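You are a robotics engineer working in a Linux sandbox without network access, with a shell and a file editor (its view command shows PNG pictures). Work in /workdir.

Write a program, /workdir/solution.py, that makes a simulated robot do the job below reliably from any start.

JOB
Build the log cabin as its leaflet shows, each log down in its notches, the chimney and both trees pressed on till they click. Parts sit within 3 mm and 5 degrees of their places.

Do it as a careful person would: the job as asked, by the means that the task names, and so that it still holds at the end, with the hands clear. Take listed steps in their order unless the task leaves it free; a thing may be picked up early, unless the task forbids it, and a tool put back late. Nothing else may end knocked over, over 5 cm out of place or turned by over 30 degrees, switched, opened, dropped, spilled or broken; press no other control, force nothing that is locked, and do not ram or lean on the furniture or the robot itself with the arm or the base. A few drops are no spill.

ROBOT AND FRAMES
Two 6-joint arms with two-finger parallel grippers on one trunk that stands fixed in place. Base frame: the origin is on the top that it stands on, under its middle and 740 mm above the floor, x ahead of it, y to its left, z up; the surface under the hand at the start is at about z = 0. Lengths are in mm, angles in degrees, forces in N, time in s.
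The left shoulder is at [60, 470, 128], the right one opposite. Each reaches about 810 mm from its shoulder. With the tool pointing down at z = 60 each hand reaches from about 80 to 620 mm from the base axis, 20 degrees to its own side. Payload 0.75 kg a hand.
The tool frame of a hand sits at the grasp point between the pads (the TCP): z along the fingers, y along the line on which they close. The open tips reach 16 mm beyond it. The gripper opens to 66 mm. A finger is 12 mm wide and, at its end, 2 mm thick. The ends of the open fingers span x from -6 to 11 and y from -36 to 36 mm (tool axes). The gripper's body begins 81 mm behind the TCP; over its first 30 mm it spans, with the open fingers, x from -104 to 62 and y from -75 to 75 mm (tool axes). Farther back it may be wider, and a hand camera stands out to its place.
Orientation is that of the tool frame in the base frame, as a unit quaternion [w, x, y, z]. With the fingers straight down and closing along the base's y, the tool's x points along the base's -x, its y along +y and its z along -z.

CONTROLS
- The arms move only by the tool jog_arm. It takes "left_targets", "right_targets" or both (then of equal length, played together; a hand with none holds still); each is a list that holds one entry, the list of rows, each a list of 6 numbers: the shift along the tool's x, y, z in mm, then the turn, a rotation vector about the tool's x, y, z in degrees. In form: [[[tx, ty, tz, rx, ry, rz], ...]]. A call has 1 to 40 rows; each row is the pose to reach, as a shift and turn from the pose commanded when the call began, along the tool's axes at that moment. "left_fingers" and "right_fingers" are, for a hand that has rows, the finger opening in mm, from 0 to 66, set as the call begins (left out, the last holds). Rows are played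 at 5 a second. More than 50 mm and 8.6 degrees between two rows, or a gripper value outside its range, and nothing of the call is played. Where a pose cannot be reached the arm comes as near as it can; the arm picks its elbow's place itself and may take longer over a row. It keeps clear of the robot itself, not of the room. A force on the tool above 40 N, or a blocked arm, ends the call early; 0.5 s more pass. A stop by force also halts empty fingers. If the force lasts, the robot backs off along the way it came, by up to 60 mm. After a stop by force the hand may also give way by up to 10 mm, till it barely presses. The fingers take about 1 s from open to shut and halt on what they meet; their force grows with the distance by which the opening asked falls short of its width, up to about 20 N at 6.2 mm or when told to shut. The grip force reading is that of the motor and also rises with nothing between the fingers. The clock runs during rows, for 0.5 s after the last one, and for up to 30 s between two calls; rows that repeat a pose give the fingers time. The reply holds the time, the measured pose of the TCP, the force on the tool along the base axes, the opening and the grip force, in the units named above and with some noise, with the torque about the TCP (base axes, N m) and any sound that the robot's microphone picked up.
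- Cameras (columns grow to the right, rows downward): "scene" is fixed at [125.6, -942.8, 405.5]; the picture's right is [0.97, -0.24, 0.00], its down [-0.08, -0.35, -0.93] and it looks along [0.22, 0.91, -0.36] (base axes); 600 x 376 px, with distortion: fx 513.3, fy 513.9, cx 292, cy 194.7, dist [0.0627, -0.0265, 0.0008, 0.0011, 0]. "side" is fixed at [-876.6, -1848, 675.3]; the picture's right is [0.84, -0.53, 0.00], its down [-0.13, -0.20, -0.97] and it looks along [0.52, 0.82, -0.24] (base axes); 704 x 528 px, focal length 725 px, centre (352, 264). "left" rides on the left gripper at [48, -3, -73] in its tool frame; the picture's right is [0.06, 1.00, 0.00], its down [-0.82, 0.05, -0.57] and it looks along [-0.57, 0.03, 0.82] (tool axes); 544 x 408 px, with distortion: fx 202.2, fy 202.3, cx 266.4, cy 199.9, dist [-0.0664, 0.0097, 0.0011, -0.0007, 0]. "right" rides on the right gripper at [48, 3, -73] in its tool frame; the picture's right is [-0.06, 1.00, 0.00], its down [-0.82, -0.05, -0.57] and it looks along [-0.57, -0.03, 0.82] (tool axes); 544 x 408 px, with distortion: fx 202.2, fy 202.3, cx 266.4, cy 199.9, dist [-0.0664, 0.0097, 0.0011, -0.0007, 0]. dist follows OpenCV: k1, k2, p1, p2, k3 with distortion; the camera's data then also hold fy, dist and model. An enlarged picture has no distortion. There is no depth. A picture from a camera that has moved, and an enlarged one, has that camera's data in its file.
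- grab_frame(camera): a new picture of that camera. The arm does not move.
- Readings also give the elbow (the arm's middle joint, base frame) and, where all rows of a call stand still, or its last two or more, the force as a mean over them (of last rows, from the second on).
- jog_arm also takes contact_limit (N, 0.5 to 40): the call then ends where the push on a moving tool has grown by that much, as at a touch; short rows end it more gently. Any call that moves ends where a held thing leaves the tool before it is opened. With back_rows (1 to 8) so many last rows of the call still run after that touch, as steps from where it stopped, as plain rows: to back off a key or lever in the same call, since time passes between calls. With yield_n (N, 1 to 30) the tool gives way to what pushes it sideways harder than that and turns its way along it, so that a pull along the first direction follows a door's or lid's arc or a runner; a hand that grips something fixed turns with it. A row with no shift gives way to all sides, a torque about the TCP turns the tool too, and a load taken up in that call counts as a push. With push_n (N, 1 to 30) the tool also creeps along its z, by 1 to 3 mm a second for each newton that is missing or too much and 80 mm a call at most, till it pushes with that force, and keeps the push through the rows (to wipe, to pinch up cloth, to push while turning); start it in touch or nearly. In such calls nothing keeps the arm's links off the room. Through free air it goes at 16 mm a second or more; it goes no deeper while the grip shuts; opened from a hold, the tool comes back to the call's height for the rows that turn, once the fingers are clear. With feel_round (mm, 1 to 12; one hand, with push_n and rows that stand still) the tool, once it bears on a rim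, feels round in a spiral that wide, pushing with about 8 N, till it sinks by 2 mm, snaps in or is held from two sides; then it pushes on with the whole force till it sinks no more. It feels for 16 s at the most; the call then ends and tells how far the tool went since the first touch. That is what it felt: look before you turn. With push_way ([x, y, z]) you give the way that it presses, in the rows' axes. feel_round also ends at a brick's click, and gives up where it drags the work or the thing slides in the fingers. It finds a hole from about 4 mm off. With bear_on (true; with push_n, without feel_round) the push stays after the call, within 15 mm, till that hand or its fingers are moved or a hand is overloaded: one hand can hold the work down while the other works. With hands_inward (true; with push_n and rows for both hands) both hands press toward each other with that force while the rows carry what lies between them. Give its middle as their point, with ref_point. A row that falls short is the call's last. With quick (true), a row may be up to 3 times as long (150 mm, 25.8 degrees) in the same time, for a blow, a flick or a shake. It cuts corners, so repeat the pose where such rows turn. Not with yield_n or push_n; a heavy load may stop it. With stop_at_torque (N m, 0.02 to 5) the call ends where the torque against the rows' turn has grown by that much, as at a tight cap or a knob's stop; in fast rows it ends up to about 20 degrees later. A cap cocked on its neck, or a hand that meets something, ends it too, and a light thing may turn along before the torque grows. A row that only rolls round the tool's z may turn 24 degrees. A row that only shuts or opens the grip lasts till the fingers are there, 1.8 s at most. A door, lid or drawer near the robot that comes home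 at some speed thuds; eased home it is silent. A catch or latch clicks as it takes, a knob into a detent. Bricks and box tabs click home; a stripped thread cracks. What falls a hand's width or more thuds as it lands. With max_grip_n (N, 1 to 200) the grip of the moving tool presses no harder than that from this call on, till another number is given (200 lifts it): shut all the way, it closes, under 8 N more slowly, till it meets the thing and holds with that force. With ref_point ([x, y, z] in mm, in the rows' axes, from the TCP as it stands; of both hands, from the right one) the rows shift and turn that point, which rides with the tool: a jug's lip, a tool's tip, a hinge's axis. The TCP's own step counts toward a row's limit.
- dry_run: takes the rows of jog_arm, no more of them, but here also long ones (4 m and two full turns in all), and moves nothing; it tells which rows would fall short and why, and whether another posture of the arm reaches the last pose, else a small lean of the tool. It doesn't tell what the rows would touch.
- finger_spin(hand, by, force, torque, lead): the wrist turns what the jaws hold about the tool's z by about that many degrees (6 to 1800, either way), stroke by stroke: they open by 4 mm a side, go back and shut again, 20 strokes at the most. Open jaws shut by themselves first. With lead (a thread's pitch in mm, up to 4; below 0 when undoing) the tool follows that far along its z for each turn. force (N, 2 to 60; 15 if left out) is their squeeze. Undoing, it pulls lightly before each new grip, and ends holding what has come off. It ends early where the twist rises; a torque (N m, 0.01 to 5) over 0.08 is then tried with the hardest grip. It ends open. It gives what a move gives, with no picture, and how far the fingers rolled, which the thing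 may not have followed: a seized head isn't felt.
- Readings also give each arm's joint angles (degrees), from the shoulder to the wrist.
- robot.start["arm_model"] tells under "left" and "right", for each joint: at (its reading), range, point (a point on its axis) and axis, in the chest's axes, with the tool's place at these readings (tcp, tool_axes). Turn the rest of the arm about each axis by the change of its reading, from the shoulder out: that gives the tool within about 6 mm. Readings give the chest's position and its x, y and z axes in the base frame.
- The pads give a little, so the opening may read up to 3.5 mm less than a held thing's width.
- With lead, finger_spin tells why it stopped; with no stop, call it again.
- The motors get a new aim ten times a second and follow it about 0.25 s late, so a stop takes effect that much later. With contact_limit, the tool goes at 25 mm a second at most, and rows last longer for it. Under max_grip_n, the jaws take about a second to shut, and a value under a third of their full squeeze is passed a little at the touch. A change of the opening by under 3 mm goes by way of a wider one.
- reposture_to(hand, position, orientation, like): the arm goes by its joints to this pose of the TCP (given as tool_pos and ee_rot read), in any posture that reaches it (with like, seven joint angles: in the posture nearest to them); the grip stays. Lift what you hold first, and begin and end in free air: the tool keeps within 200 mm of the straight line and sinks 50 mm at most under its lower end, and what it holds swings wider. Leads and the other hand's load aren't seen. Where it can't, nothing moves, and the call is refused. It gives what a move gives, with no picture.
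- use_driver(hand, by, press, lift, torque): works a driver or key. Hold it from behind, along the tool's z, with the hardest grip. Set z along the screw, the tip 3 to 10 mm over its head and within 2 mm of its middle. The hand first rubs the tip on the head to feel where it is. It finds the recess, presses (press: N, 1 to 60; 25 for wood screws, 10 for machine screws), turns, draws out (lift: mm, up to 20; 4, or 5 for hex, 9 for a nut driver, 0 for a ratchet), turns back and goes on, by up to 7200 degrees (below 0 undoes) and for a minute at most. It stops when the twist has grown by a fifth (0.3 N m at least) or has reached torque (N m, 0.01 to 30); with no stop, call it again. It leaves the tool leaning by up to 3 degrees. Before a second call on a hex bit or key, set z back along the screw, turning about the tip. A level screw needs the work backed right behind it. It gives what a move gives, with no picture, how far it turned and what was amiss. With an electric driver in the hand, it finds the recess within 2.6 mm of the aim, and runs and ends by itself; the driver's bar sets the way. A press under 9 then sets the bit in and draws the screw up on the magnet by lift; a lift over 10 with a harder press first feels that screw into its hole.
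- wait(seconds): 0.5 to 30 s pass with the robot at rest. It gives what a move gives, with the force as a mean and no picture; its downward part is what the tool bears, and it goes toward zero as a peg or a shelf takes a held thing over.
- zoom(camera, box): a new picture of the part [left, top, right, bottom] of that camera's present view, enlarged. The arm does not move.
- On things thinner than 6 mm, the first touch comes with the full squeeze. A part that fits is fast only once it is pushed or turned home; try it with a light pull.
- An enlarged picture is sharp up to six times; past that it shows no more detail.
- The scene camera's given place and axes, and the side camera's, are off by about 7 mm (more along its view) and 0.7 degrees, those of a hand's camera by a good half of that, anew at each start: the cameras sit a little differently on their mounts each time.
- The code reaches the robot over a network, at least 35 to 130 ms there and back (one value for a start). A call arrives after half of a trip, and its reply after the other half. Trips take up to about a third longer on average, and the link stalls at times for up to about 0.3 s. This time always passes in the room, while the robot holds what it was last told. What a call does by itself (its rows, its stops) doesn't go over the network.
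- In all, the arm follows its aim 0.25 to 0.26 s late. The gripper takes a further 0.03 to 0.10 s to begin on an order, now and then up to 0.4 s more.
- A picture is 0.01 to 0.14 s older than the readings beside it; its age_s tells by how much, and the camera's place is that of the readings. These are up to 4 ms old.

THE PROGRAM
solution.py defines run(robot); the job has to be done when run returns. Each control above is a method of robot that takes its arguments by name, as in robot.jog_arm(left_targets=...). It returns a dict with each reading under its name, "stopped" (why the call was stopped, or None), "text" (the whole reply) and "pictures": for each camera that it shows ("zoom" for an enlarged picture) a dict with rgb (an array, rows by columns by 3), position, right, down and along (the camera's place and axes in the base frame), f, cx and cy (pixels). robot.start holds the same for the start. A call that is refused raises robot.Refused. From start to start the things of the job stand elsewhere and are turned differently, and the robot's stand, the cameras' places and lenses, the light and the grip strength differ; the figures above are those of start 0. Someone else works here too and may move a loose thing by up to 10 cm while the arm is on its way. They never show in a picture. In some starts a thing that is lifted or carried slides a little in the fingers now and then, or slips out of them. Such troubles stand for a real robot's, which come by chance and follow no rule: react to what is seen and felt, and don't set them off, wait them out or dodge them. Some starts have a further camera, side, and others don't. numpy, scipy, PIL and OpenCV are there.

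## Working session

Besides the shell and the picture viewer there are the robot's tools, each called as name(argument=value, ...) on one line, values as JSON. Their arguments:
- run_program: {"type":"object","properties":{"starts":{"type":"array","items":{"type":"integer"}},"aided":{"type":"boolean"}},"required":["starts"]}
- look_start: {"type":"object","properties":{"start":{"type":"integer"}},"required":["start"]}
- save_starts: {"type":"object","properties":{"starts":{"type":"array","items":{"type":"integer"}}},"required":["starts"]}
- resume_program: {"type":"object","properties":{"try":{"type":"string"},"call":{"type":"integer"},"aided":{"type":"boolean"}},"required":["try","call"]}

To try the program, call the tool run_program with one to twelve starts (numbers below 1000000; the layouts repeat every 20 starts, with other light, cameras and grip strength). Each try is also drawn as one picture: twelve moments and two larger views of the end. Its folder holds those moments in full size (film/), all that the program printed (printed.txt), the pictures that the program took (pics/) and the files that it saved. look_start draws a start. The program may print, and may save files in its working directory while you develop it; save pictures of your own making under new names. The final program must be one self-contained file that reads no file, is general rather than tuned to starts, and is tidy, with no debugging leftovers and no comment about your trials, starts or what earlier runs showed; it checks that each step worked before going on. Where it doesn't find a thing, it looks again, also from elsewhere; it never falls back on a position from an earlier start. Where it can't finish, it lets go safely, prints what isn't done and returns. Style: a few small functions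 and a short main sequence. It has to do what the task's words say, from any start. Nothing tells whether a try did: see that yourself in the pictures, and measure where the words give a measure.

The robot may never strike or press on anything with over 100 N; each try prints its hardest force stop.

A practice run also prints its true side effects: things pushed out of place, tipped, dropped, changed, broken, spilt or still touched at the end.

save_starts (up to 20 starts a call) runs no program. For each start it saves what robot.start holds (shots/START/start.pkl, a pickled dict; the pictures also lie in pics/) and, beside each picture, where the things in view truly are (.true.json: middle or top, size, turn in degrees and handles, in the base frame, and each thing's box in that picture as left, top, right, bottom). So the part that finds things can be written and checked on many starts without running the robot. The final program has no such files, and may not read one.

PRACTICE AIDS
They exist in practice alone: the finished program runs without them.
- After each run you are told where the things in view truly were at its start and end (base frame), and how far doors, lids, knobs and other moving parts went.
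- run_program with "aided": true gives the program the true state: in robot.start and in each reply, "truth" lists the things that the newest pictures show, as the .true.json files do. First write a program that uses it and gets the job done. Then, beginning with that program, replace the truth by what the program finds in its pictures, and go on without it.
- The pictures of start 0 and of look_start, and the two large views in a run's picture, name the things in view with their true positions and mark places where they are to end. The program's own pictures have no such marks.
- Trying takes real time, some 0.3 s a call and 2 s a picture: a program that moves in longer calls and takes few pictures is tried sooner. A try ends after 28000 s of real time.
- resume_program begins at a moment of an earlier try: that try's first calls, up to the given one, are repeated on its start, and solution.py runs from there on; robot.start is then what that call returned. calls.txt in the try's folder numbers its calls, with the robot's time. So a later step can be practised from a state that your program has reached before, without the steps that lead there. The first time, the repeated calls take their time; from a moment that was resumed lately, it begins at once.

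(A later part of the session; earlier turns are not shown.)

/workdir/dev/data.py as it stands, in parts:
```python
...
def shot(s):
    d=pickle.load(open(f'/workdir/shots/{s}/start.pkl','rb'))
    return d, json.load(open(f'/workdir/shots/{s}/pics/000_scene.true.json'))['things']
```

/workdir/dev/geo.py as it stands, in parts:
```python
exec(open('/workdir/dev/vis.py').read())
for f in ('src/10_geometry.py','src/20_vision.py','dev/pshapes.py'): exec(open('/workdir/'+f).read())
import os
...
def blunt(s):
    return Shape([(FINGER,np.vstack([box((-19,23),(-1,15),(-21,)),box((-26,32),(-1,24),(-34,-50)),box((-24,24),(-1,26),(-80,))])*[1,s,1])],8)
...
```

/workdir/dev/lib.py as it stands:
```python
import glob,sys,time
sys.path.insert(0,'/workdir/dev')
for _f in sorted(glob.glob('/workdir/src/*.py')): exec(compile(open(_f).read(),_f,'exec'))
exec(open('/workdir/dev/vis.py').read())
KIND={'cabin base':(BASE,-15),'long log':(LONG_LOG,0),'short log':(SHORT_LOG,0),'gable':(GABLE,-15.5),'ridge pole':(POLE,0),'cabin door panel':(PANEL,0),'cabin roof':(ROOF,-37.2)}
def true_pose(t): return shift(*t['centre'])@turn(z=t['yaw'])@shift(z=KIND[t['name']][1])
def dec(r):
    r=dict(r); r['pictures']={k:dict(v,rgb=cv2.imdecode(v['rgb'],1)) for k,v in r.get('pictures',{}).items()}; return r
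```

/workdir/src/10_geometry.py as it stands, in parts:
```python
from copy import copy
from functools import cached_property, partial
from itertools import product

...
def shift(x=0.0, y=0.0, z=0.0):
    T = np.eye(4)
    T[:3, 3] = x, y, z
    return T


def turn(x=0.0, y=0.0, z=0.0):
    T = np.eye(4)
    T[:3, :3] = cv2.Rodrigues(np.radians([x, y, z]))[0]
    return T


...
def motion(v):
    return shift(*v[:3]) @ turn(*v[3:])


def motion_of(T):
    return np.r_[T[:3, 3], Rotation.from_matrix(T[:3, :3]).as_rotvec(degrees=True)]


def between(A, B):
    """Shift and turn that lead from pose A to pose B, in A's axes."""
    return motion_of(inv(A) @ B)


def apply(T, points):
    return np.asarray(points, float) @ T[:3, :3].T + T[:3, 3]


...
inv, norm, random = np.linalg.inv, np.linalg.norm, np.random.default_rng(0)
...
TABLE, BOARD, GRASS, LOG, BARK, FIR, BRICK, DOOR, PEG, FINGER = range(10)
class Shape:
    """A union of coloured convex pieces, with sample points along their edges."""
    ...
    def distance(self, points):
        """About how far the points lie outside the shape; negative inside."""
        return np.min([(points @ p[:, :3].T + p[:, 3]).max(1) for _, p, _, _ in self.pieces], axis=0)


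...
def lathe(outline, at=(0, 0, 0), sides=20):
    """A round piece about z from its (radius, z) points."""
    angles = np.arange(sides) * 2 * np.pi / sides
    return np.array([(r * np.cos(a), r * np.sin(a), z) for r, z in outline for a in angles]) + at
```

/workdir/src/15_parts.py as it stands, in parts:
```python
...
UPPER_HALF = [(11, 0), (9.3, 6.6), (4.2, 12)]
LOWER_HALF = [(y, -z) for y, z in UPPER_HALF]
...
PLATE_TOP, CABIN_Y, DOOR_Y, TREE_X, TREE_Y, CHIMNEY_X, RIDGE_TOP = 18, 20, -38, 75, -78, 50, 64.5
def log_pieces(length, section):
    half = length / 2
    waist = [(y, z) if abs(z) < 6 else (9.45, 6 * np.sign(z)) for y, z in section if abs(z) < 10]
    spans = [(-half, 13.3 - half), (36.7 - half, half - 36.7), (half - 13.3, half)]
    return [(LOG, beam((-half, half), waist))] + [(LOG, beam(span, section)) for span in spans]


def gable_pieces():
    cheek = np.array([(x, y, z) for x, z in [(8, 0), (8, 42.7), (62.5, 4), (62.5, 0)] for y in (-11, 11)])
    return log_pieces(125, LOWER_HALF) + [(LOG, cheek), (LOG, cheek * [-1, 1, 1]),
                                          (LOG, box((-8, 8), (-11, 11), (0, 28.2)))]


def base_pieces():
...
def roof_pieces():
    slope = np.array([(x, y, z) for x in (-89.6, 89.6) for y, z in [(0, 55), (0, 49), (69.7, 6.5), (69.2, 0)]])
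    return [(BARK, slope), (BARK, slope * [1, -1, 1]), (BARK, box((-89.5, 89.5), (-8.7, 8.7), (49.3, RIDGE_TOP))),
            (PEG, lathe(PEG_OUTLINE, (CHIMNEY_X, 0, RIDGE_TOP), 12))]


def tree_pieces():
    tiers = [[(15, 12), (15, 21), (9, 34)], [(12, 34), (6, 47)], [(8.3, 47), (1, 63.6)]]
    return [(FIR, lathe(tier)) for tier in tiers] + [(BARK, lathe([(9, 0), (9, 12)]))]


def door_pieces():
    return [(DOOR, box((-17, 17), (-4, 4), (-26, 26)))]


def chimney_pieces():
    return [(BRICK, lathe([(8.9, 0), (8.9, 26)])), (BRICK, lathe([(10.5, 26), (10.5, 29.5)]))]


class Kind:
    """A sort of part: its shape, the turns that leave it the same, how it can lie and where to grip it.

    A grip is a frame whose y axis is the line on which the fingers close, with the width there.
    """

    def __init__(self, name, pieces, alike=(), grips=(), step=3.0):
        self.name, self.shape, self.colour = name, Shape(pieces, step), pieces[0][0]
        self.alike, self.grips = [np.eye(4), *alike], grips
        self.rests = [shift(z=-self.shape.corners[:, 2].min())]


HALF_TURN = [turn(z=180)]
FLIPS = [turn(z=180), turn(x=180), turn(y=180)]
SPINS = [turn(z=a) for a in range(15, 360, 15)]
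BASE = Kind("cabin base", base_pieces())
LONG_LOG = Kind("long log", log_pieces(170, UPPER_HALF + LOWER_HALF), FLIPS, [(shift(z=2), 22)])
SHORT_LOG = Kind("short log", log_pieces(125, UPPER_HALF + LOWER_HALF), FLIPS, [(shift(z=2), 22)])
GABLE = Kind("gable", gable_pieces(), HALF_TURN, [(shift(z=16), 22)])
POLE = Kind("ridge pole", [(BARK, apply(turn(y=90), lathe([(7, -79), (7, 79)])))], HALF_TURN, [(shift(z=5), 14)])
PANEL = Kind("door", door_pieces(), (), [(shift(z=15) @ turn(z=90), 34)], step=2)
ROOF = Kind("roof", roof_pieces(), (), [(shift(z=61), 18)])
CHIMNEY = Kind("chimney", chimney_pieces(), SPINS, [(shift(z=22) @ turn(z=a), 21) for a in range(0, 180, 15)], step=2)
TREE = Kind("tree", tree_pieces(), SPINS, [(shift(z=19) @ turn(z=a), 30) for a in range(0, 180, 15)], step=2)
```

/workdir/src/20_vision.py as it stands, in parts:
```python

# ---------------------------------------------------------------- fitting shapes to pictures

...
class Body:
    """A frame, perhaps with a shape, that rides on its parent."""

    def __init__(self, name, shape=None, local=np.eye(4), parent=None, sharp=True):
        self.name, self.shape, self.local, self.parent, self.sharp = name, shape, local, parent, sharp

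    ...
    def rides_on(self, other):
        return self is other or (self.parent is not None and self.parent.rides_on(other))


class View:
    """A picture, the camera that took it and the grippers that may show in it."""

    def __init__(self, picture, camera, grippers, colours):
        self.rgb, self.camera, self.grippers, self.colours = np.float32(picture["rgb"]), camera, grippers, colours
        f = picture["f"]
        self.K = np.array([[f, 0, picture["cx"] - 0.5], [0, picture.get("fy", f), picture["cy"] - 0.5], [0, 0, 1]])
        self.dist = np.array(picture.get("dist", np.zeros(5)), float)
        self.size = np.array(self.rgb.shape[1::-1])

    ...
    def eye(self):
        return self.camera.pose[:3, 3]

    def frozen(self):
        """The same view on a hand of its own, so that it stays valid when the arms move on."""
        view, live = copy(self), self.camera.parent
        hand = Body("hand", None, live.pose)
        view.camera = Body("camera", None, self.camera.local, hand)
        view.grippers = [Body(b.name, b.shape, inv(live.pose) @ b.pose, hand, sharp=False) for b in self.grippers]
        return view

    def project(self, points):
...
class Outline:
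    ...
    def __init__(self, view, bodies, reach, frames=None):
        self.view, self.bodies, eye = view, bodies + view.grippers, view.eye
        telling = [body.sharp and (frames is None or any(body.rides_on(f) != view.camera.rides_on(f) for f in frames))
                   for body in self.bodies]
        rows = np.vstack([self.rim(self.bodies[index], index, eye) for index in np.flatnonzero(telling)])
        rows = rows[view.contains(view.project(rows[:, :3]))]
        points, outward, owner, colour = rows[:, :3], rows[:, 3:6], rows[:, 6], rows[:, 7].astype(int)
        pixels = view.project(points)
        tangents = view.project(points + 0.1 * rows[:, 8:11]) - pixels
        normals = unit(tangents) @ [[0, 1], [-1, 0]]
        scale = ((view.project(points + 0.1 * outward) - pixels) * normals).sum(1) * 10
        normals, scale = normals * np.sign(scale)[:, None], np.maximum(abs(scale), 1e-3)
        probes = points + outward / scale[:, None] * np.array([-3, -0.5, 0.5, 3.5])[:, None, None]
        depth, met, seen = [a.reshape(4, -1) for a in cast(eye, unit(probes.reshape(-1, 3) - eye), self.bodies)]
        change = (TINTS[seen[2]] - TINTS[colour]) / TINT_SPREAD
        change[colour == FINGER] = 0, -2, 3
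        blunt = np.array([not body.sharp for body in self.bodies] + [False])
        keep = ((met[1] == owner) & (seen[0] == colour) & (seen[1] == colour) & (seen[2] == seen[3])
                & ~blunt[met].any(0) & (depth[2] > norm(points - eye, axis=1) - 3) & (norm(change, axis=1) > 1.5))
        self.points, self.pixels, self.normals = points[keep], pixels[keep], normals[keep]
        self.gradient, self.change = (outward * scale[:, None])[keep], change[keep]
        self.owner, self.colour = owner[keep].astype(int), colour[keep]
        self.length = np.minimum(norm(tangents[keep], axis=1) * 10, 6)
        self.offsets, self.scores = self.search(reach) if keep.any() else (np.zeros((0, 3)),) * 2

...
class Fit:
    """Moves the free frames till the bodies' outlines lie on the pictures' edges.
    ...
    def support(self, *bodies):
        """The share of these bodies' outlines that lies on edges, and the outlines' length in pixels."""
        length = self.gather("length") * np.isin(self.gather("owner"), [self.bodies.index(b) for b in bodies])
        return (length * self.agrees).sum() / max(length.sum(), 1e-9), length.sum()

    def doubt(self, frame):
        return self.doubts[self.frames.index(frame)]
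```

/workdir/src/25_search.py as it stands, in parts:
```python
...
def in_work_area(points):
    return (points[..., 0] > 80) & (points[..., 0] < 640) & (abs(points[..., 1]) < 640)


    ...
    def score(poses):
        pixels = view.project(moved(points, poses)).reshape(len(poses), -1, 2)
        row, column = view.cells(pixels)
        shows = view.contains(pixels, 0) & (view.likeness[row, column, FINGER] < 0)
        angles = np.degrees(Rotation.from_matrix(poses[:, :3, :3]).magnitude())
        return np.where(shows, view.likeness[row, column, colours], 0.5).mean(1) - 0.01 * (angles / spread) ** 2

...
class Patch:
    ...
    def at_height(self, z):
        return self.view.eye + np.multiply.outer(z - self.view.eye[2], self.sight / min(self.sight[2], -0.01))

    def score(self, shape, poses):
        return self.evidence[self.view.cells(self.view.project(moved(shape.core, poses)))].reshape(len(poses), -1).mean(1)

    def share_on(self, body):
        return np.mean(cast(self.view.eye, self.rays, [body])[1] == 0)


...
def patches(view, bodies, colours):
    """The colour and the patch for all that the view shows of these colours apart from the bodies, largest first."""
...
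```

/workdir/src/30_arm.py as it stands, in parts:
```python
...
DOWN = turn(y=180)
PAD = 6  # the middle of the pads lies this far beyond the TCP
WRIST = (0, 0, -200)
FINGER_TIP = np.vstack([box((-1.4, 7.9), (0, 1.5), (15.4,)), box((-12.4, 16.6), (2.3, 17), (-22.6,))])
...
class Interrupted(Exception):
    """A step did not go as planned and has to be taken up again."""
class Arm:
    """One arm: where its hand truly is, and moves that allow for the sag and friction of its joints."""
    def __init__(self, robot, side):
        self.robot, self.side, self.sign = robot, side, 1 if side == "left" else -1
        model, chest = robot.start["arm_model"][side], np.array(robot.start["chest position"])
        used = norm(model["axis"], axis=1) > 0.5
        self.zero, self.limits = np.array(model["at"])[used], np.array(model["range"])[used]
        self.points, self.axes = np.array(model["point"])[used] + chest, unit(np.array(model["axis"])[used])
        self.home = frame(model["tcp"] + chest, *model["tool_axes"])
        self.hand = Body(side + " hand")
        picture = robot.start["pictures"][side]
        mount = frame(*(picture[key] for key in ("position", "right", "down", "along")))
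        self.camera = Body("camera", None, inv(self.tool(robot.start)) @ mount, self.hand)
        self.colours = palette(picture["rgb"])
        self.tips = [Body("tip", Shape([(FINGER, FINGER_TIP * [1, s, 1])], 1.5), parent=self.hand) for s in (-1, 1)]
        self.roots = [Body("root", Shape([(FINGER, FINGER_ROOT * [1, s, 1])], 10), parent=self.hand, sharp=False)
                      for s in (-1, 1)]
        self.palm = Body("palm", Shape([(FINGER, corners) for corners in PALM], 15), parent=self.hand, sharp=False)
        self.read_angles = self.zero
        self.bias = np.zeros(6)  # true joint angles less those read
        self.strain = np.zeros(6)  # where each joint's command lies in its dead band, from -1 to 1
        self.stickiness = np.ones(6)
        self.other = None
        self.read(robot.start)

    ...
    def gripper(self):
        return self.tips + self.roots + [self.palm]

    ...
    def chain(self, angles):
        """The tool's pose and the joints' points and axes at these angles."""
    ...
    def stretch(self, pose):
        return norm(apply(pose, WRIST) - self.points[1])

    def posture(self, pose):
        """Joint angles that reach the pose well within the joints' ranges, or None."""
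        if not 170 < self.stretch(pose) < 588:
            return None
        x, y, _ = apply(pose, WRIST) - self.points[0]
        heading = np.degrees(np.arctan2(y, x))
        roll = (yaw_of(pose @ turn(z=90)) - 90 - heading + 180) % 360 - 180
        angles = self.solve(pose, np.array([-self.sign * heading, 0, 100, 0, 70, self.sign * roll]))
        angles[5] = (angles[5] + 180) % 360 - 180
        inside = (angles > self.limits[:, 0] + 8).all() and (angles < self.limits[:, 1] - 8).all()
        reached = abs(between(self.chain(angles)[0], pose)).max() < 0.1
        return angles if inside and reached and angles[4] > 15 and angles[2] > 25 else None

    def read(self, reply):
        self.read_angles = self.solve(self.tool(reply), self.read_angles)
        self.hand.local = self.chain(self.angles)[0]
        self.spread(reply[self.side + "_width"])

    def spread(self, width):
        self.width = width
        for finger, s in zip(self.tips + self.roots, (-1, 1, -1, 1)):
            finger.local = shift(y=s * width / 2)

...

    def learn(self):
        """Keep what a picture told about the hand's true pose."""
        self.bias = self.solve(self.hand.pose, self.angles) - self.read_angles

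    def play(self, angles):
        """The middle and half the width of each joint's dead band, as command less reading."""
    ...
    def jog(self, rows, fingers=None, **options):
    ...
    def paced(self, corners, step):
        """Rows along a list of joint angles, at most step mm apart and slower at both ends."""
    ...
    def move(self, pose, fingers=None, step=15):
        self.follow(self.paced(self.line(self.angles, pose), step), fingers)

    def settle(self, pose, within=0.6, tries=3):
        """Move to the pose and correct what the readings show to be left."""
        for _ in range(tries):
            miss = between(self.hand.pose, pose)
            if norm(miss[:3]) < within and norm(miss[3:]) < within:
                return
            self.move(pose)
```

View /tmp/m.png

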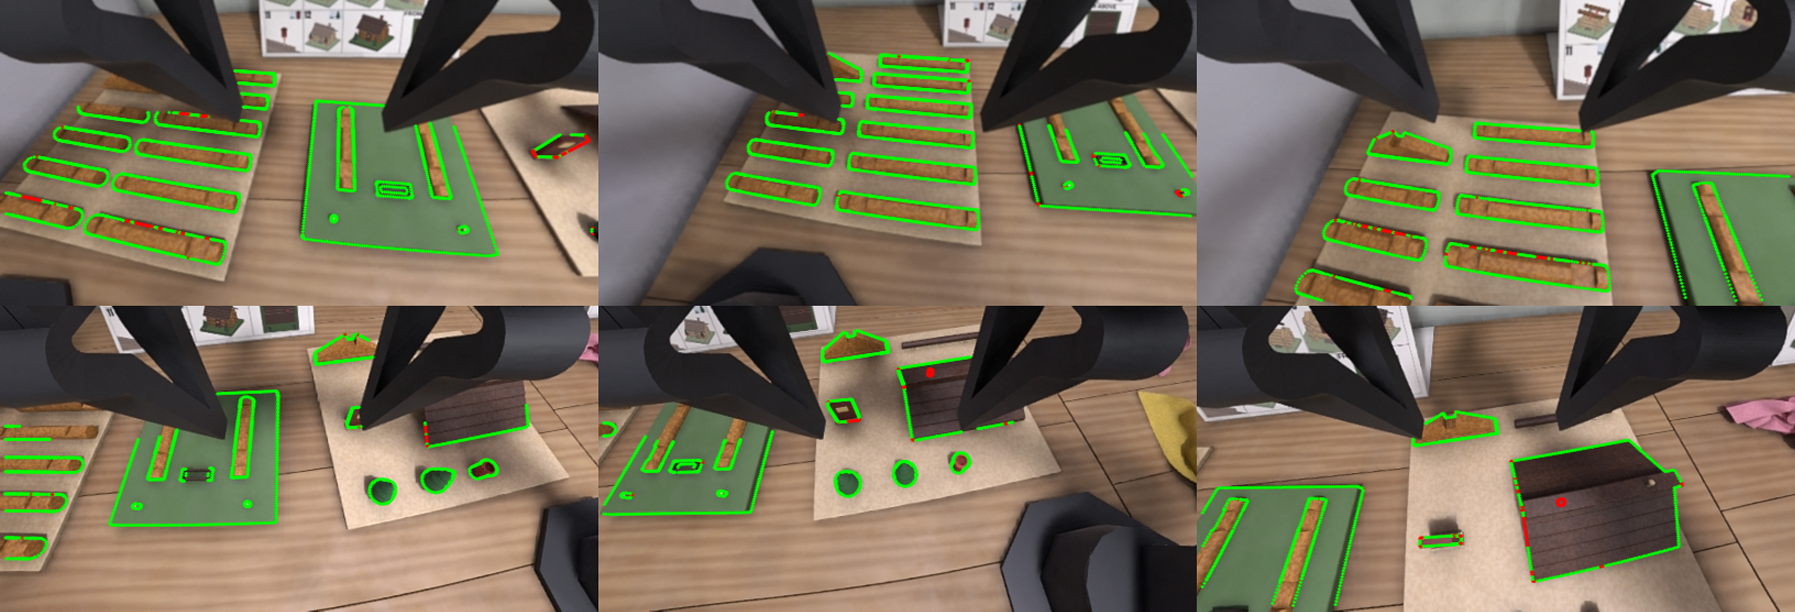

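```bash
cd /workdir && python3 - <<'E'
p='src/15_parts.py'; s=open(p).read()
s=s[:s.index('class Kind:')]+'''class Kind:
    """A sort of part.

    alike: the turns that leave it the same; nearly: those that change only a detail.
    grips: frames at which the finger tips may end, closing along y on that width.
    depth: how far it goes down into its place from where it first meets it.
    """

    def __init__(self, name, pieces, alike=(), nearly=(), grips=(), width=0, depth=0, clicks=False, step=3.0):
        self.name, self.shape = name, Shape(pieces, step)
        self.alike, self.nearly = [np.eye(4), *alike], [np.eye(4), *nearly]
        self.grips, self.width, self.depth, self.clicks = grips, width, depth, clicks
        self.upright = shift(z=-self.shape.corners[:, 2].min())


def spots(z, *offsets):
    return [shift(x, 0, z) for x in {0, *offsets, *np.negative(offsets)}]


HALF_TURN = [turn(z=180)]
FLIPS = [turn(z=180), turn(x=180), turn(y=180)]
SPINS = [turn(z=a) for a in range(15, 360, 15)]
BASE = Kind("base", base_pieces(), nearly=SPINS[5::6])
LONG_LOG = Kind("long log", log_pieces(170, UPPER_HALF + LOWER_HALF), FLIPS, (), spots(-6.5, 31), 22, 6)
SHORT_LOG = Kind("short log", log_pieces(125, UPPER_HALF + LOWER_HALF), FLIPS, (), spots(-6.5, 12), 22, 6)
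GABLE = Kind("gable", gable_pieces(), HALF_TURN, (), spots(4, 15), 22, 6)
POLE = Kind("ridge pole", pole_pieces(), FLIPS, (), spots(-4.5, 20), 14, 14)
PANEL = Kind("door", door_pieces(), HALF_TURN, (), [shift(z=6) @ turn(z=90)], 34, 8, step=2)
ROOF = Kind("roof", roof_pieces(), (), HALF_TURN, spots(52, 20), 17.5, 8)
CHIMNEY = Kind("chimney", chimney_pieces(), SPINS, (), [shift(z=12) @ spin for spin in SPINS[:12]], 20, 10, True, 2)
TREE = Kind("tree", tree_pieces(), SPINS, (), [shift(z=9) @ spin for spin in SPINS[:12]], 30, 10, True, 2)

# The leaflet's steps: each part and its place on the base. The chimney's is on the roof.
LEAFLET = [
    *[(LONG_LOG, shift(0, CABIN_Y + 37.5 * side, z)) if kind is LONG_LOG else (kind, shift(-60 * side, CABIN_Y, z) @ turn(z=90))
      for kind, z in [(LONG_LOG, 30), (SHORT_LOG, 42), (LONG_LOG, 54), (SHORT_LOG, 66), (LONG_LOG, 78), (GABLE, 90)]
      for side in (1, -1)],
    (POLE, shift(0, CABIN_Y, 125)),
    (PANEL, shift(0, DOOR_Y, 44)),
    (ROOF, shift(0, CABIN_Y, 90)),
    (CHIMNEY, shift(CHIMNEY_X, 0, RIDGE_TOP)),
    (TREE, shift(-TREE_X, TREE_Y, PLATE_TOP)),
    (TREE, shift(TREE_X, TREE_Y, PLATE_TOP)),
]
'''
s=s.replace('''def door_pieces''','''def pole_pieces():
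    return [(BARK, apply(turn(y=90), lathe([(7, -79), (7, 79)])))]


def door_pieces''')
open(p,'w').write(s)

p='src/20_vision.py'; s=open(p).read()
s=s.replace("def __init__(self, name, shape=None, local=np.eye(4), parent=None, sharp=True):\n        self.name, self.shape, self.local, self.parent, self.sharp = name, shape, local, parent, sharp",
"def __init__(self, shape=None, local=np.eye(4), parent=None):\n        self.shape, self.local, self.parent = shape, local, parent")
s=s.replace('''    """A picture, the camera that took it and the grippers that may show in it."""''','''    """A picture, the camera that took it and the grippers that may hide things in it."""''')
s=s.replace('Body("hand", None, live.pose)','Body(None, live.pose)').replace('Body("camera", None,','Body(None,').replace("Body(b.name, b.shape, inv(live.pose) @ b.pose, hand, sharp=False)","Body(b.shape, inv(live.pose) @ b.pose, hand)")
s=s.replace("bodies + view.grippers, view.eye","bodies + [b for b in view.grippers if b not in bodies], view.eye")
s=s.replace('''        telling = [body.sharp and (frames is None or any(body.rides_on(f) != view.camera.rides_on(f) for f in frames))
                   for body in self.bodies]
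''','''        telling = [frames is None or any(body.rides_on(f) != view.camera.rides_on(f) for f in frames) for body in bodies]
''')
s=s.replace("        blunt = np.array([not body.sharp for body in self.bodies] + [False])\n","")
s=s.replace("~blunt[met].any(0)","(met < len(bodies)).all(0)")
open(p,'w').write(s)

p='src/30_arm.py'; s=open(p).read()
s=s.replace('Body(side + " hand")','Body()').replace('Body("camera", None,','Body(None,').replace('Body("tip", ','Body(').replace('Body("root", ','Body(').replace('Body("palm", ','Body(').replace(', sharp=False)\n                      for',') for').replace(', sharp=False','')
s=s.replace("        self.other = None\n","        self.other = self.load = None\n        self.last_seen = np.full(6, np.inf)  # the joint readings when a picture last told the hand's pose\n")
s=s.replace("        return self.tips + self.roots + [self.palm]","        return [body for body in (*self.tips, *self.roots, self.palm, self.load) if body]")
s=s.replace('''    def learn(self):''','''    def picture(self, target=None, span=0):
        """A new view; with a target, enlarged to show span mm round it."""
        if target is None:
            return self.view(self.robot.grab_frame(camera=self.side)["pictures"][self.side])
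        wide = self.view(self.robot.start["pictures"][self.side])
        half = wide.size / wide.size[0] * np.clip(wide.K[0, 0] * span / norm(target - wide.eye), 50, 240)
        middle = wide.project([target])[0].clip(half, wide.size - half)
        reply = self.robot.zoom(camera=self.side, box=[int(edge) for edge in (*middle - half, *middle + half)])
        return self.view(reply["pictures"]["zoom"])

    def learn(self):''')
s=s.replace("self.angles) - self.read_angles\n","self.angles) - self.read_angles\n        self.last_seen = self.read_angles\n")
s=s.replace('''    def posture(self, pose):''','''    def raised(self, pose, height):
        """The pose moved up to at least this height, and drawn in as far as the arm's length asks."""
        pose = shift(z=max(height - pose[2, 3], 0)) @ pose
        x, y, z = apply(pose, WRIST) - self.points[1]
        excess = max(1 - np.sqrt(max(REACH ** 2 - z ** 2, 1e4)) / np.hypot(x, y), 0)
        return shift(-x * excess, -y * excess) @ pose

    def posture(self, pose):''')
s=s.replace("< self.stretch(pose) < 588:","< self.stretch(pose) < REACH + 1:").replace("WRIST = (0, 0, -200)","WRIST, REACH = (0, 0, -200), 586")
open(p,'w').write(s)
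E
cat > src/40_bench.py <<'E'


# ---------------------------------------------------------------- what is where

LOOSE_SLACK = (2, 2, 1.5, 0.5, 0.5, 1.5)


class Part(Body):
    """A part of the kit. It lies loose, or rides on a hand or on the base."""

    def __init__(self, kind, pose):
        super().__init__(kind.shape, pose)
        self.kind = kind


class Seat(Body):
    """The place that the leaflet gives to a part."""

    def __init__(self, kind, local, parent):
        super().__init__(kind.shape, local, parent)
        self.kind, self.part = kind, None


class Bench:
    """All that the pictures have shown of the hands, the base and the parts."""

    def __init__(self, robot):
        self.arms = left, right = Arm(robot, "left"), Arm(robot, "right")
        left.other, right.other = right, left
        self.base, self.parts = Part(BASE, np.eye(4)), []
        self.seats = [Seat(kind, place, self.base) for kind, place in LEAFLET]

    @property
    def loose(self):
        return [part for part in self.parts if not part.parent]

    @property
    def standing(self):
        return [self.base] + [part for part in self.parts if all(part is not arm.load for arm in self.arms)]

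    def missing(self):
        return Counter(seat.kind for seat in self.seats) - Counter(part.kind for part in self.parts)

    def look(self, arm, target=None, span=0):
        """Take a picture and correct the hand's pose by what stands in it."""
        view, bodies = arm.picture(target, span), self.standing
        strayed = min(abs(arm.read_angles - arm.last_seen).max() / 30, 1)
        before = arm.hand.pose  #DEV
        if strayed > 0.4:
            aim(view, bodies, 3 * strayed)
        free = {arm.hand: np.repeat([1 + 9 * strayed, 0.3 + 2.2 * strayed], 3), **dict.fromkeys(self.loose, LOOSE_SLACK)}
        fit = Fit([view], bodies, free, (14, 7, 3) if strayed > 0.15 else (6, 3))
        arm.learn()
        dev('look', arm.side, strayed, between(before, arm.hand.pose), np.array(fit.support(self.base)), np.array(fit.support(*bodies)))  #DEV
        return view

    def recognise(self, kind, patch, views, rests):
        """The part of this kind that best explains the patch, and how well, from 0 to 1."""
        pose, trials = lay(kind, patch, rests), [(0, None)]
        if patch.score(kind.shape, pose[None])[0] > -0.3 and patch.share_on(Part(kind, pose)) > 0.5:
            for variant in kind.nearly:
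                part = Part(kind, pose @ variant)
                fit = Fit(views, self.standing + [part], {part: (8, 8, 3, 0.5, 0.5, 5)}, (6, 3))
                trials.append((fit.support(part)[0] * min(patch.share_on(part) + 0.05, 1), part))
        return max(trials, key=itemgetter(0))

    def discover(self, views):
        """Take note of the missing parts that show whole in the last of the views."""
        for colour, patch in patches(views[-1], self.standing, {kind.shape.colour for kind in self.missing()}):
            if patch.whole and in_work_area(patch.at_height(20)):
                kinds = {kind for kind, _ in LEAFLET if kind.shape.colour == colour}
                quality, part = max((self.recognise(kind, patch, views, [shift(z=FLOOR) @ kind.upright])
                                     for kind in sorted(kinds, key=lambda kind: kind.name)), key=itemgetter(0))
                if part: dev('found', part.kind.name, quality, motion_of(part.pose))  #DEV
                if quality > 0.7 and part.kind in self.missing():
                    self.parts.append(part)

    def find_base(self, arm, view):
        trials = []
        for _, patch in islice(patches(view, [], [GRASS]), 1):
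            pose = lay(BASE, patch, [BASE.upright])
            for variant in BASE.nearly:
                base, still = Part(BASE, pose @ variant), view.frozen()
                free = {base: (30, 30, 0.01, 0.01, 0.01, 8), still.camera.parent: (6, 6, 6, 3, 3, 3)}
                trials.append((*Fit([still], [base], free, (16, 12, 6, 3)).support(base), base, still.camera.parent))
        share, length, base, hand = max(trials, key=itemgetter(0), default=(0, 0, None, None))
        dev('base', share, length)  #DEV
        if share > 0.85 and length > 400:
            self.base.local, arm.hand.local = base.pose, hand.pose
            arm.learn()
            return True
        return False


def calibrate(arm, views):
    """Find how the camera sits on the hand from where the finger tips show."""
    views = [copy(view) for view in views]
    for view in views:
        view.camera, view.grippers = arm.camera, arm.gripper
    before = arm.camera.local  #DEV
    fit = Fit(views, arm.tips, {arm.camera: (4, 4, 5, 0.3, 0.3, 0.3)}, (24, 12, 6, 3))
    dev('mount', arm.side, between(before, arm.camera.local), np.array(fit.support(*arm.tips)))  #DEV
E
cat > src/50_plan.py <<'E'


# ---------------------------------------------------------------- planning moves

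FAR = 20  # gaps beyond this many mm don't matter


def gap(a, b):
    """About how far apart two bodies are."""
    A, B = a.pose, b.pose
    p, q = apply(A, a.shape.corners), apply(B, b.shape.corners)
    if max((p.min(0) - q.max(0)).max(), (q.min(0) - p.max(0)).max()) > FAR:
        return FAR
    T = inv(A) @ B
    return min(FAR, a.shape.distance(apply(T, b.shape.cloud)).min(), b.shape.distance(apply(inv(T), a.shape.cloud)).min())


def room(arm, pose, obstacles, width=None):
    """The least gap between the obstacles and the gripper, with its load, at this pose."""
    hand, present = Body(None, pose), arm.width
    arm.spread(width or present)
    bodies = [Body(body.shape, body.local, hand) for body in arm.gripper]
    arm.spread(present)
    palm_height = apply(pose, arm.palm.shape.corners)[:, 2].min() - 2 * FLOOR
    return min(palm_height, *(gap(body, obstacle) for body in bodies for obstacle in obstacles))


def travel(bench, arm, pose, fingers=None):
    """Go to the pose, passing over what is in the way."""
    start, end = arm.hand.pose, arm.posture(pose)
    if end is None:
        raise Interrupted("a pose is out of reach")
    obstacles, width = bench.standing + arm.other.gripper, max(arm.width, fingers or 0)
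    wanted = min(FAR, room(arm, start, obstacles, width), room(arm, pose, obstacles, width)) - 1.5
    for height in np.arange(min(start[2, 3], pose[2, 3]), 400, 20):
        first, last = arm.line(arm.angles, arm.raised(start, height)), arm.line(end, arm.raised(pose, height))[::-1]
        across = arm.paced([first[-1], last[0]], 20)
        if all(room(arm, arm.chain(angles)[0], obstacles, width) > min(FAR - 1, wanted + 5 * min(i, len(across) - 1 - i))
               for i, angles in enumerate(across)):
            dev('travel', arm.side, pose[:3, 3], 'height', height)  #DEV
            return arm.follow(arm.paced(first + last, 30 if arm.load else 40), fingers)
    raise Interrupted("there is no free way")


def watch(bench, arm):
    """Put the free hand where its camera sees the cabin from a front corner."""
    sight = turn(z=-40 * arm.sign) @ turn(y=27)
    pose = sight @ turn(y=-73) @ DOWN
    pose[:3, 3] = apply(bench.base.pose, (0, 10, 70)) - 350 * sight[:3, 0] - pose[:3, :3] @ arm.camera.local[:3, 3]
    if norm(arm.hand.pose[:3, 3] - pose[:3, 3]) > 40:
        travel(bench, arm, pose, 66)


def holds(kind):
    """Poses of the hand on a part of this kind, in the part's axes, each with a cost."""
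    tip = FINGER_TIP[FINGER_TIP[:, 2] > 0]
    for grip, lean, flip in product(kind.grips, range(-50, 51, 10), (0, 180)):
        hand = turn(y=lean) @ DOWN @ turn(z=flip)
        pad, end = apply(hand, (tip[:, 0].mean(), 0, PAD)), apply(hand, tip)
        yield grip @ shift(-pad[0], 0, -end[:, 2].min()) @ hand, (lean / 20) ** 2 + abs(grip[0, 3]) / 10


def effort(arm, pose, obstacles, width):
    """How awkward it is for the arm to work at this pose; infinite if it can't."""
    angles, above = arm.posture(pose), shift(z=30) @ pose
    if angles is None or arm.stretch(above) > REACH:
        return np.inf
    free = min(room(arm, pose, obstacles, width), room(arm, above, obstacles, width))
    return np.inf if free < 0.5 else strain(arm, above) + (angles[5] / 120) ** 4 + (angles[3] / 60) ** 2 + 20 / free ** 2


def strain(arm, pose):
    return (max(arm.stretch(pose) - 545, 0) / 20) ** 2


def plan(bench, part, seat):
    """The arm, the way round to take the part and the hold on it that best serve to bring it to its seat."""
    kind, others = part.kind, [body for body in bench.standing if body is not part]
    ways = [part.pose @ variant for variant in kind.alike if (part.pose @ variant)[2, 2] > 0.5]
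    options = [(cost + strain(arm, shift(z=30) @ seat.pose @ hold), cost, arm, hold)
               for arm in bench.arms for hold, cost in holds(kind)]
    best = np.inf, None
    for least, cost, arm, hold in sorted(options, key=itemgetter(0)):
        picks = sorted((way for way in ways if arm.stretch(way @ hold) < REACH), key=lambda way: -(way @ hold)[:3, 0] @ (seat.pose @ hold)[:3, 0])
        if least < best[0] and picks:
            cost += effort(arm, seat.pose @ hold, others, kind.width + 8)
            for way in picks[::1 + len(picks) // 8]:
                if cost < best[0]:
                    total = cost + effort(arm, way @ hold, others, kind.width + 14)
                    best = min(best, (total, (arm, way, hold)), key=itemgetter(0))
    if best[1] is None:
        raise Interrupted(f"no hand can take the {kind.name} as it lies")
    dev('plan', kind.name, best[0], best[1][0].side, 'hold', best[1][2][:3, 3], 'z', (seat.pose @ best[1][2])[:3, 2], 'x', (seat.pose @ best[1][2])[:3, 0], best[1][0].posture(best[1][1] @ best[1][2]).round(), best[1][0].posture(seat.pose @ best[1][2]).round())  #DEV
    return best[1]
E
cat > src/60_task.py <<'E'


# ---------------------------------------------------------------- the steps

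IN_HAND_SLACK = (4, 1, 4, 3, 6, 1.5)


def lookout(arm, x, y, z):
    return arm.raised(shift(x, y, z) @ DOWN, z)


def survey(bench):
    """Find the base and the parts."""
    for arm in bench.arms:
        calibrate(arm, [arm.view(arm.robot.start["pictures"][arm.side])])
    left, right = bench.arms
    travel(bench, right, lookout(right, 290, -300, 300), 66)
    for arm in bench.arms:
        views = []
        for x, y, z in [(300, 130, 270), (410, 340, 270), (280, 340, 300)]:
            travel(bench, arm, lookout(arm, x, 35 + y * arm.sign, z), 66)
            if arm is left and not views:
                view = arm.picture()
                if not bench.find_base(arm, view):
                    raise Interrupted("the base is not to be seen")
            else:
                view = bench.look(arm)
            views.append(view.frozen())
            bench.discover(views)
        calibrate(arm, views)
    dev('missing', [k.name for k in bench.missing().elements()])  #DEV


def locate(bench, part, views, slack, reaches=(14, 7, 4, 3)):
    """Fit the part to the views; tell whether they bear it out."""
    before = part.pose  #DEV
    fit = Fit(views, [body for body in bench.standing if body is not part] + [part], {part: slack}, reaches)
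    share, length = fit.support(part)
    dev('locate', part.kind.name, between(before, part.pose), np.array([share, length]), 'doubt', fit.doubt(part), state=(bench, views, part))  #DEV
    return share > 0.6


def fetch(bench, seat):
    """Pick up a part for the seat."""
    parts = [part for part in bench.loose if part.kind is seat.kind]
    if not parts:
        raise Interrupted(f"no {seat.kind.name} is to be seen")
    part = min(parts, key=lambda part: part.pose[0, 3] + (part.pose[1, 3] < 0) * 1000)
    arm, part.local, hold = plan(bench, part, seat)
    watch(bench, arm.other)
    travel(bench, arm, arm.raised(part.pose @ hold, (part.pose @ hold)[2, 3] + 75), 66)
    for height in (22, 0):
        if not locate(bench, part, [bench.look(arm)], (6, 6, 3, 1, 1, 4)):
            bench.parts.remove(part)
            raise Interrupted(f"the {seat.kind.name} is not where it was")
        arm.move(shift(z=height) @ part.pose @ hold, part.kind.width + 16)
    arm.settle(part.pose @ hold, 1.2)
    locate(bench, part, [bench.look(arm)], (2, 2, 1, 0.5, 0.5, 2), (8, 4, 3))
    arm.grip(0)
    dev('gripped', arm.width, between(part.pose @ hold, arm.hand.pose))  #DEV
    if not -6 < arm.width - part.kind.width < 3:
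        arm.grip(part.kind.width + 16)
        arm.move(shift(z=50) @ arm.hand.pose)
        raise Interrupted(f"the fingers missed the {seat.kind.name}")
    x, _, z, _, pitch, _ = motion_of(inv(arm.hand.pose) @ part.pose @ hold)
    arm.load, part.parent, part.local = part, arm.hand, motion([x, 0, z, 0, pitch, 0]) @ inv(hold)
    arm.move(shift(z=28) @ arm.hand.pose)
    locate(bench, part, [bench.look(arm)], IN_HAND_SLACK)
    return arm


def inspect(bench, arm, part, slack):
    """Measure the part with both hands' cameras."""
    views = [bench.look(arm), bench.look(arm.other, apply(part.pose, part.shape.middle), 60 + part.shape.radius)]
    return locate(bench, part, views, slack)


def place(bench, arm, seat):
    """Set the held part into its seat and let go."""
    part = arm.load

    def over(height):
        return shift(z=height) @ seat.pose @ inv(part.local)

    travel(bench, arm, over(part.kind.depth + 22))
    inspect(bench, arm, part, IN_HAND_SLACK)
    for height in part.kind.depth + np.array([10, 3, 3, 3]):
        arm.settle(over(height))
        inspect(bench, arm, part, np.multiply(IN_HAND_SLACK, 0.5))
        miss = between(shift(z=height) @ seat.pose, part.pose)
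        dev('over', height, miss)  #DEV
        if height < part.kind.depth + 5 and norm(miss[:2]) < 0.8 and abs(miss[5]) < 0.6:
            break
    if part.kind.clicks:
        reply = arm.jog(np.zeros((10, 6)), push_n=12, feel_round=3, push_way=(-arm.hand.pose[2, :3]).tolist())
        dev(reply['text'])  #DEV
    else:
        arm.move(over(-1))
    inspect(bench, arm, part, np.multiply(IN_HAND_SLACK, 0.5))
    dev('down', between(seat.pose, part.pose))  #DEV
    part.put(part.pose, bench.base)
    arm.load, seat.part = None, part
    arm.grip(part.kind.width + 10)
    arm.move(arm.raised(arm.hand.pose, arm.hand.pose[2, 3] + 45))
    inspect(bench, arm, part, (2, 2, 2, 2, 2, 2))
    dev('PLACED', part.kind.name, between(seat.pose, part.pose))  #DEV
    if part.kind is ROOF:
        bench.seats[-3].parent = part


def run(robot):
    bench = Bench(robot)
    survey(bench)
    for seat in bench.seats:
        place(bench, fetch(bench, seat), seat)
E
sed -i 's/^from itertools import product/from itertools import islice, product\nfrom operator import itemgetter/; s/^from copy import copy/from collections import Counter\nfrom copy import copy/' src/10_geometry.py
cat > dev/rec.py <<'E'


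# ---- development only
import pickle as _pickle, time as _time
class _Rec:
    def __init__(s, robot):
        s._r = robot; s.start = robot.start; s.Refused = robot.Refused; s.f = open('log.pkl', 'wb'); s.n = 0; s.t = 0
        s.states = open('states.pkl', 'wb'); s.truth = None
        s.put('start', {}, robot.start)
    def put(s, name, kw, r):
        for v in r.get('pictures', {}).values(): v['n'] = s.n
        q = dict(r); q['pictures'] = {k: dict(v, rgb=cv2.imencode('.png', v['rgb'])[1]) for k, v in r.get('pictures', {}).items()}
        _pickle.dump((name, kw, q), s.f); s.f.flush(); s.t = r.get('time_s', s.t); s.truth = r.get('truth') or s.truth
        if r.get('stopped'): dev('STOP', r['stopped'])
        for line in r['text'].split('\n'):
            if 'sound' in line or 'heard' in line: dev('SOUND', line)
    def __getattr__(s, name):
        def call(**kw):
            r = getattr(s._r, name)(**kw); s.n += 1; s.put(name, kw, r); return r
        return call
np.set_printoptions(precision=2, suppress=True, linewidth=200)
def _fmt(a):
    if isinstance(a, np.ndarray): return '[' + ' '.join(f'{x:.3g}' if abs(x) >= 1 else f'{x:.2f}'.replace('0.', '.') for x in a.ravel().round(2)) + ']'
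    return f'{a:.2f}' if isinstance(a, (float, np.floating)) else str(a)
def dev(*a, state=None):
    print(f'{REC.n:4d} {REC.t:5.0f}', *map(_fmt, a), flush=True)
    if state:
        bench, views, part = state
        _pickle.dump(dict(n=REC.n, base=bench.base.pose, part=bench.parts.index(part) if part in bench.parts else -1,
                          parts=[(p.kind.name, p.pose, 'base' if p.rides_on(bench.base) else next((a.side for a in bench.arms if a.load is p), None)) for p in bench.parts],
                          seats=[bench.parts.index(s.part) if s.part else -1 for s in bench.seats],
                          arms=[(a.hand.pose, a.camera.local, a.width, a.colours, a.bias, a.read_angles) for a in bench.arms],
                          views=[(v.n, v.camera.pose) for v in views]), REC.states); REC.states.flush()
_view_init = View.__init__
def _vi(self, picture, *a): _view_init(self, picture, *a); self.n = picture.get('n')
View.__init__ = _vi
_run = run
def run(robot):
    global REC
    REC = _Rec(robot)
    _run(REC)
E
cat > dev/build.py <<'E'
import glob,sys,re
src=''.join(open(f).read() for f in sorted(glob.glob('/workdir/src/*.py')))
if sys.argv[1:2]==['final']:
    src=''.join(l for l in src.splitlines(True) if not l.rstrip().endswith('#DEV'))
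else:
    src+=''.join(open(f).read() for f in sys.argv[1:])+open('/workdir/dev/rec.py').read()
compile(src,'solution.py','exec'); open('/workdir/solution.py','w').write(src); print(src.count('\n'),'lines')
E
cat >> dev/lib.py <<'E'
def _fmt(a):
    if isinstance(a, np.ndarray): return '[' + ' '.join(f'{x:.3g}' if abs(x) >= 1 else f'{x:.2f}'.replace('0.', '.') for x in a.ravel().round(2)) + ']'
    return f'{a:.2f}' if isinstance(a, (float, np.floating)) else str(a)
def dev(*a,state=None): print(*map(_fmt,a))
def true_bench(s):
    d,T=shot(s)
    class Rb: start=d
    b=Bench(Rb); b.base.local=true_pose(T[0]); b.parts=[Part(KIND[t['name']][0],true_pose(t)) for t in T[1:]]
    B=shift(*T[-1]['centre'][:2],9)@turn(z=T[-1]['yaw'])@shift(-60,5)
    b.parts+=[Part(TREE,B@shift(-125,-125)),Part(TREE,B@shift(-50,-125)),Part(CHIMNEY,B@shift(25,-125))]
    return b
E
cat > /tmp/p1.py <<'E'
exec(open('/workdir/dev/lib.py').read())
for s in map(int,sys.argv[1:]):
    b=true_bench(s)
    for a in b.arms:
        def follow(path,fingers=None,a=a): a.read_angles=path[-1]; a.hand.local=a.chain(path[-1])[0]; print('  ',len(path),path[-1],a.chain(path[-1])[1][2])
        a.follow=follow; watch(b,a)
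    for seat in b.seats:
        part=min([p for p in b.loose if p.kind is seat.kind],key=lambda part: part.pose[0, 3] + (part.pose[1, 3] < 0) * 1000)
        t=time.time()
        try: plan(b,part,seat)
        except Interrupted as e: print(e)
        if time.time()-t>1: print('   time',time.time()-t)
        part.put(seat.pose,b.base)
        if part.kind is ROOF: b.seats[-3].parent=part
E
OMP_NUM_THREADS=1 python3 /tmp/p1.py 6
```

```text
travel left [210 186 213] height 213.07
   13 [ 78.12 -29.64 132.34 -38.69  45.21  58.  ] [ 40.11 564.51 417.94]
travel right [211 -111 213] height 213.00
   13 [ 81.33 -14.82 120.51 -42.21  44.95  64.09] [  57.08 -489.07  432.98]
plan long log 2.04 left hold [2.16 .00 10] z [-.01 -.17 -.98] x [.03 .98 -.17] [46 -11 144 10 39 -46] [47 45 57 7 71 -47]
plan long log 4.20 left hold [33.2 .00 10] z [-.01 -.17 -.98] x [.03 .98 -.17] [42 -1 133 10 41 -51] [56 39 68 6 65 -39]
plan short log 0.47 left hold [3.25 .00 8.9] z [.00 -.00 -1] x [-1 .03 -.00] [6 -29 158 -.00 51 -79] [48 34 74 .00 72 46]
plan short log 3.86 left hold [-5.81 .00 7.54] z [.50 -.02 -.87] x [.87 -.03 .50] [29 -4 144 -28 61 -37] [65 44 62 -30 63 -105]
plan long log 1.82 left hold [1 .00 10.7] z [-.01 -.34 -.94] x [.03 .94 -.34] [24 .00 133 28 40 -82] [45 38 66 16 63 -53]
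plan long log 0.40 left hold [3.25 .00 8.9] z [-.00 -.00 -1] x [.03 1 -.00] [30 12 115 -.00 53 -55] [56 38 64 -.00 78 -36]
plan short log 0.52 left hold [3.25 .00 8.9] z [.00 -.00 -1] x [-1 .03 -.00] [1 -7 139 -.00 47 -84] [48 33 71 .00 76 46]
plan short log 4.45 left hold [-5.81 .00 7.54] z [.50 -.02 -.87] x [.87 -.03 .50] [18 10 125 -31 62 -47] [65 42 60 -29 66 -107]
plan long log 1.96 left hold [1 .00 10.7] z [-.01 -.34 -.94] x [.03 .94 -.34] [16 15 112 25 48 -85] [45 37 64 16 66 -52]
plan long log 0.68 left hold [2.16 .00 10] z [-.01 -.17 -.98] x [.03 .98 -.17] [18 24 96 11 57 -73] [54 31 72 7 69 -40]
plan gable 0.41 left hold [3.25 .00 19.4] z [.00 -.00 -1] x [-1 .03 -.00] [-1 10 115 -.00 55 -86] [48 31 67 .00 82 46]
plan gable 2.00 right hold [1 .00 21.2] z [.34 -.01 -.94] x [-.94 .03 -.34] [30 27 90 21 55 -72] [60 35 62 -18 74 65]
plan ridge pole 4.49 right hold [.19 .00 12.8] z [.02 .50 -.87] x [-.03 -.87 -.50] [4 21 107 37 57 -109] [51 36 59 20 62 -43]
plan door 8.42 right hold [-.00 -5.11 20.9] z [.34 -.01 -.94] x [.94 -.03 .34] [44 26 89 14 80 39] [69 44 55 -20 75 -105]
plan roof 5.57 right hold [.19 .00 69.3] z [.02 .50 -.87] x [-.03 -.87 -.50] [6 -5 131 37 56 -107] [51 36 55 19 66 -41]
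plan chimney 2.46 right hold [-.87 .50 29.2] z [.18 .29 -.94] x [-.50 -.80 -.34] [41 -24 156 14 30 -31] [54 29 59 2 72 -5]
plan tree 3.27 left hold [-.09 -.16 26.3] z [.42 -.26 -.87] x [-.73 .46 -.50] [77 46 60 -2 44 4] [63 10 121 -34 27 59]
   time 1.3546431064605713
plan tree 1.55 right hold [-.26 .97 26.2] z [.33 .08 -.94] x [-.92 -.21 -.34] [61 -11 146 -12 27 25] [68 26 91 -21 53 67]
   time 1.213512897491455
```

```bash
cd /workdir && python3 - <<'E'
p='src/50_plan.py'; s=open(p).read()
s=s.replace("strain(","overreach(")
s=s.replace('''    options = [(cost + overreach(arm, shift(z=30) @ seat.pose @ hold), cost, arm, hold)
               for arm in bench.arms for hold, cost in holds(kind)]
''','''    options = [(cost + overreach(arm, shift(z=30) @ seat.pose @ hold), cost + 10 * across(bench, arm, part), arm, hold)
               for arm in bench.arms for hold, cost in holds(kind)]
''')
s=s.replace('''def plan(''','''def across(bench, arm, part):
    """Whether the part lies on the other arm's side of the base."""
    return (bench.base.pose[1, 3] - part.pose[1, 3]) * arm.sign > 80


def plan(''')
s=s.replace("        across = arm.paced","        way = arm.paced").replace("len(across)","len(way)").replace("enumerate(across)","enumerate(way)")
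open(p,'w').write(s)
E
python3 dev/build.py
```

```text
1125 lines
```

run_program(starts=[0], aided=true)

```text
start 0: the program crashed; ended at 122 s after 107 calls; force stops 0; side effects: none; picture: runs/009_start0/film.png
truly, at the start (base frame, mm): cabin base middle [328.0, 45.0, 15.0], turned -96.0 degrees; long log middle [221.0, 298.0, 21.0], turned -86.0 degrees; long log middle [274.0, 301.0, 21.0], turned -86.0 degrees; short log middle [210.0, 478.0, 21.0], turned -86.0 degrees; short log middle [263.0, 481.0, 21.0], turned -86.0 degrees; long log middle [327.0, 305.0, 21.0], turned -86.0 degrees; long log middle [380.0, 308.0, 21.0], turned -86.0 degrees; short log middle [315.0, 484.0, 21.0], turned -86.0 degrees; short log middle [368.0, 488.0, 21.0], turned -86.0 degrees; long log middle [433.0, 311.0, 21.0], turned -86.0 degrees; long log middle [486.0, 315.0, 21.0], turned -86.0 degrees; gable middle [429.0, 491.0, 37.0], turned -86.0 degrees; gable middle [470.0, -240.0, 37.0], turned -104.0 degrees; ridge pole middle [430.0, -405.0, 16.0], turned -104.0 degrees; cabin door panel middle [338.0, -188.0, 35.0], turned -104.0 degrees; cabin roof middle [309.0, -371.0, 46.0], turned -104.0 degrees
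truly, at the end (base frame, mm): cabin base middle [328.0, 45.0, 15.0], turned -96.0 degrees; long log middle [384.0, 30.0, 35.0], turned -96.0 degrees; long log middle [310.0, 48.0, 30.0], turned -96.0 degrees; short log middle [210.0, 477.0, 21.0], turned -86.0 degrees; short log middle [263.0, 481.0, 21.0], turned -86.0 degrees; long log middle [327.0, 305.0, 21.0], turned -86.0 degrees; long log middle [380.0, 308.0, 21.0], turned -86.0 degrees; short log middle [316.0, 484.0, 21.0], turned -86.0 degrees; short log middle [368.0, 488.0, 21.0], turned -86.0 degrees; long log middle [433.0, 311.0, 21.0], turned -86.0 degrees; long log middle [486.0, 315.0, 21.0], turned -86.0 degrees; gable middle [429.0, 491.0, 37.0], turned -86.0 degrees; gable middle [470.0, -240.0, 37.0], turned -104.0 degrees; ridge pole middle [430.0, -405.0, 16.0], turned -104.0 degrees; cabin door panel middle [338.0, -188.0, 35.0], turned -104.0 degrees; cabin roof middle [309.0, -371.0, 46.0], turned -104.0 degrees
2 2.57e+03]
  83    96 locate long log [.10 1.38 -1.23 .04 -.91 -1.07] [.69 874] doubt [.29 .18 .26 1.26 .26 .15]
  83    96 over 9 [.08 1.04 -1.32 -.04 -.97 -.96]
  87   100 look left 0.04 [-.07 -.08 .04 .05 .06 .13] [.83 725] [.74 1.33e+03]
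  88   100 look right 0.00 [-.03 -.00 -.03 -.02 .02 .02] [.82 1.64e+03] [.84 2.55e+03]
  88   100 locate long log [-.02 .14 -.54 -.49 .02 -.11] [.76 811] doubt [.26 .19 .26 1.26 .26 .15]
  88   100 over 9 [.09 .08 -2.38 -.52 .04 -.27]
  90   102 look left 0.05 [.34 -.03 -.13 -.29 -.06 -.08] [.68 717] [.67 1.18e+03]
  91   102 look right 0.00 [.12 -.03 -.01 .08 -.00 -.07] [.79 1.59e+03] [.82 2.46e+03]
  91   102 locate long log [-.17 .39 -.17 .87 -1.71 -.22] [.70 732] doubt [.26 .20 .30 1.34 .33 .16]
  91   102 down [-.33 .03 .02 1.14 -1.84 -.70]
  94   105 look left 0.23 [-.17 .24 .13 .06 -.05 -.04] [.89 1.05e+03] [.75 2.48e+03]
  95   105 look right 0.00 [-.14 .23 -.10 .03 .01 -.03] [.81 1.68e+03] [.77 3.21e+03]
  95   105 locate long log [.45 .15 -.61 -.15 1.33 .13] [.73 972] doubt [.15 .27 .30 .34 1.52 .19]
  95   105 PLACED long log [.13 .19 -.57 1 -.51 -.56]
  95   105 plan short log 0.54 left hold [3.25 .00 8.9] z [.00 .00 -1] x [-.99 .13 -.00] [3 -24 156 .00 48 -85] [52 30 81 .00 69 45]
  95   105 travel left [214 462 101] height 79.90
  97   110 look left 1 [6.01 -1.32 10.8 2.39 4.45 -1.95] [.18 430] [.57 2.9e+03]
  97   110 locate short log [-.61 .07 .93 .00 -.02 .10] [.61 607] doubt [.22 1.31 1.87 .98 1 .33]
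  99   112 look left 0.01 [-.66 .26 .16 -.00 .15 .05] [.24 313] [.61 2.64e+03]
  99   112 locate short log [-6.93 .04 .49 -.01 .22 .01] [.75 629] doubt [.17 .49 1.65 .95 1 .25]
 104   116 look left 0.21 [-4.93 .12 -1.09 .16 -.02 -.26] [.23 325] [.64 2.61e+03]
 104   116 locate short log [-.82 .02 .39 -.00 .08 .00] [.81 719] doubt [.13 .78 .69 .47 .50 .18]
 105   118 gripped 0.00 [-9.91 1.5 -41.5 1.19 2.38 -.65]
Traceback (most recent call last):
  File "solution.py", line 1125, in run
    _run(REC)
    ~~~~^^^^^
  File "solution.py", line 1084, in run
    place(bench, fetch(bench, seat), seat)
                 ~~~~~^^^^^^^^^^^^^
  File "solution.py", line 1033, in fetch
    raise Interrupted(f"the fingers missed the {seat.kind.name}")
<run_path>.Interrupted: the fingers missed the short log
```

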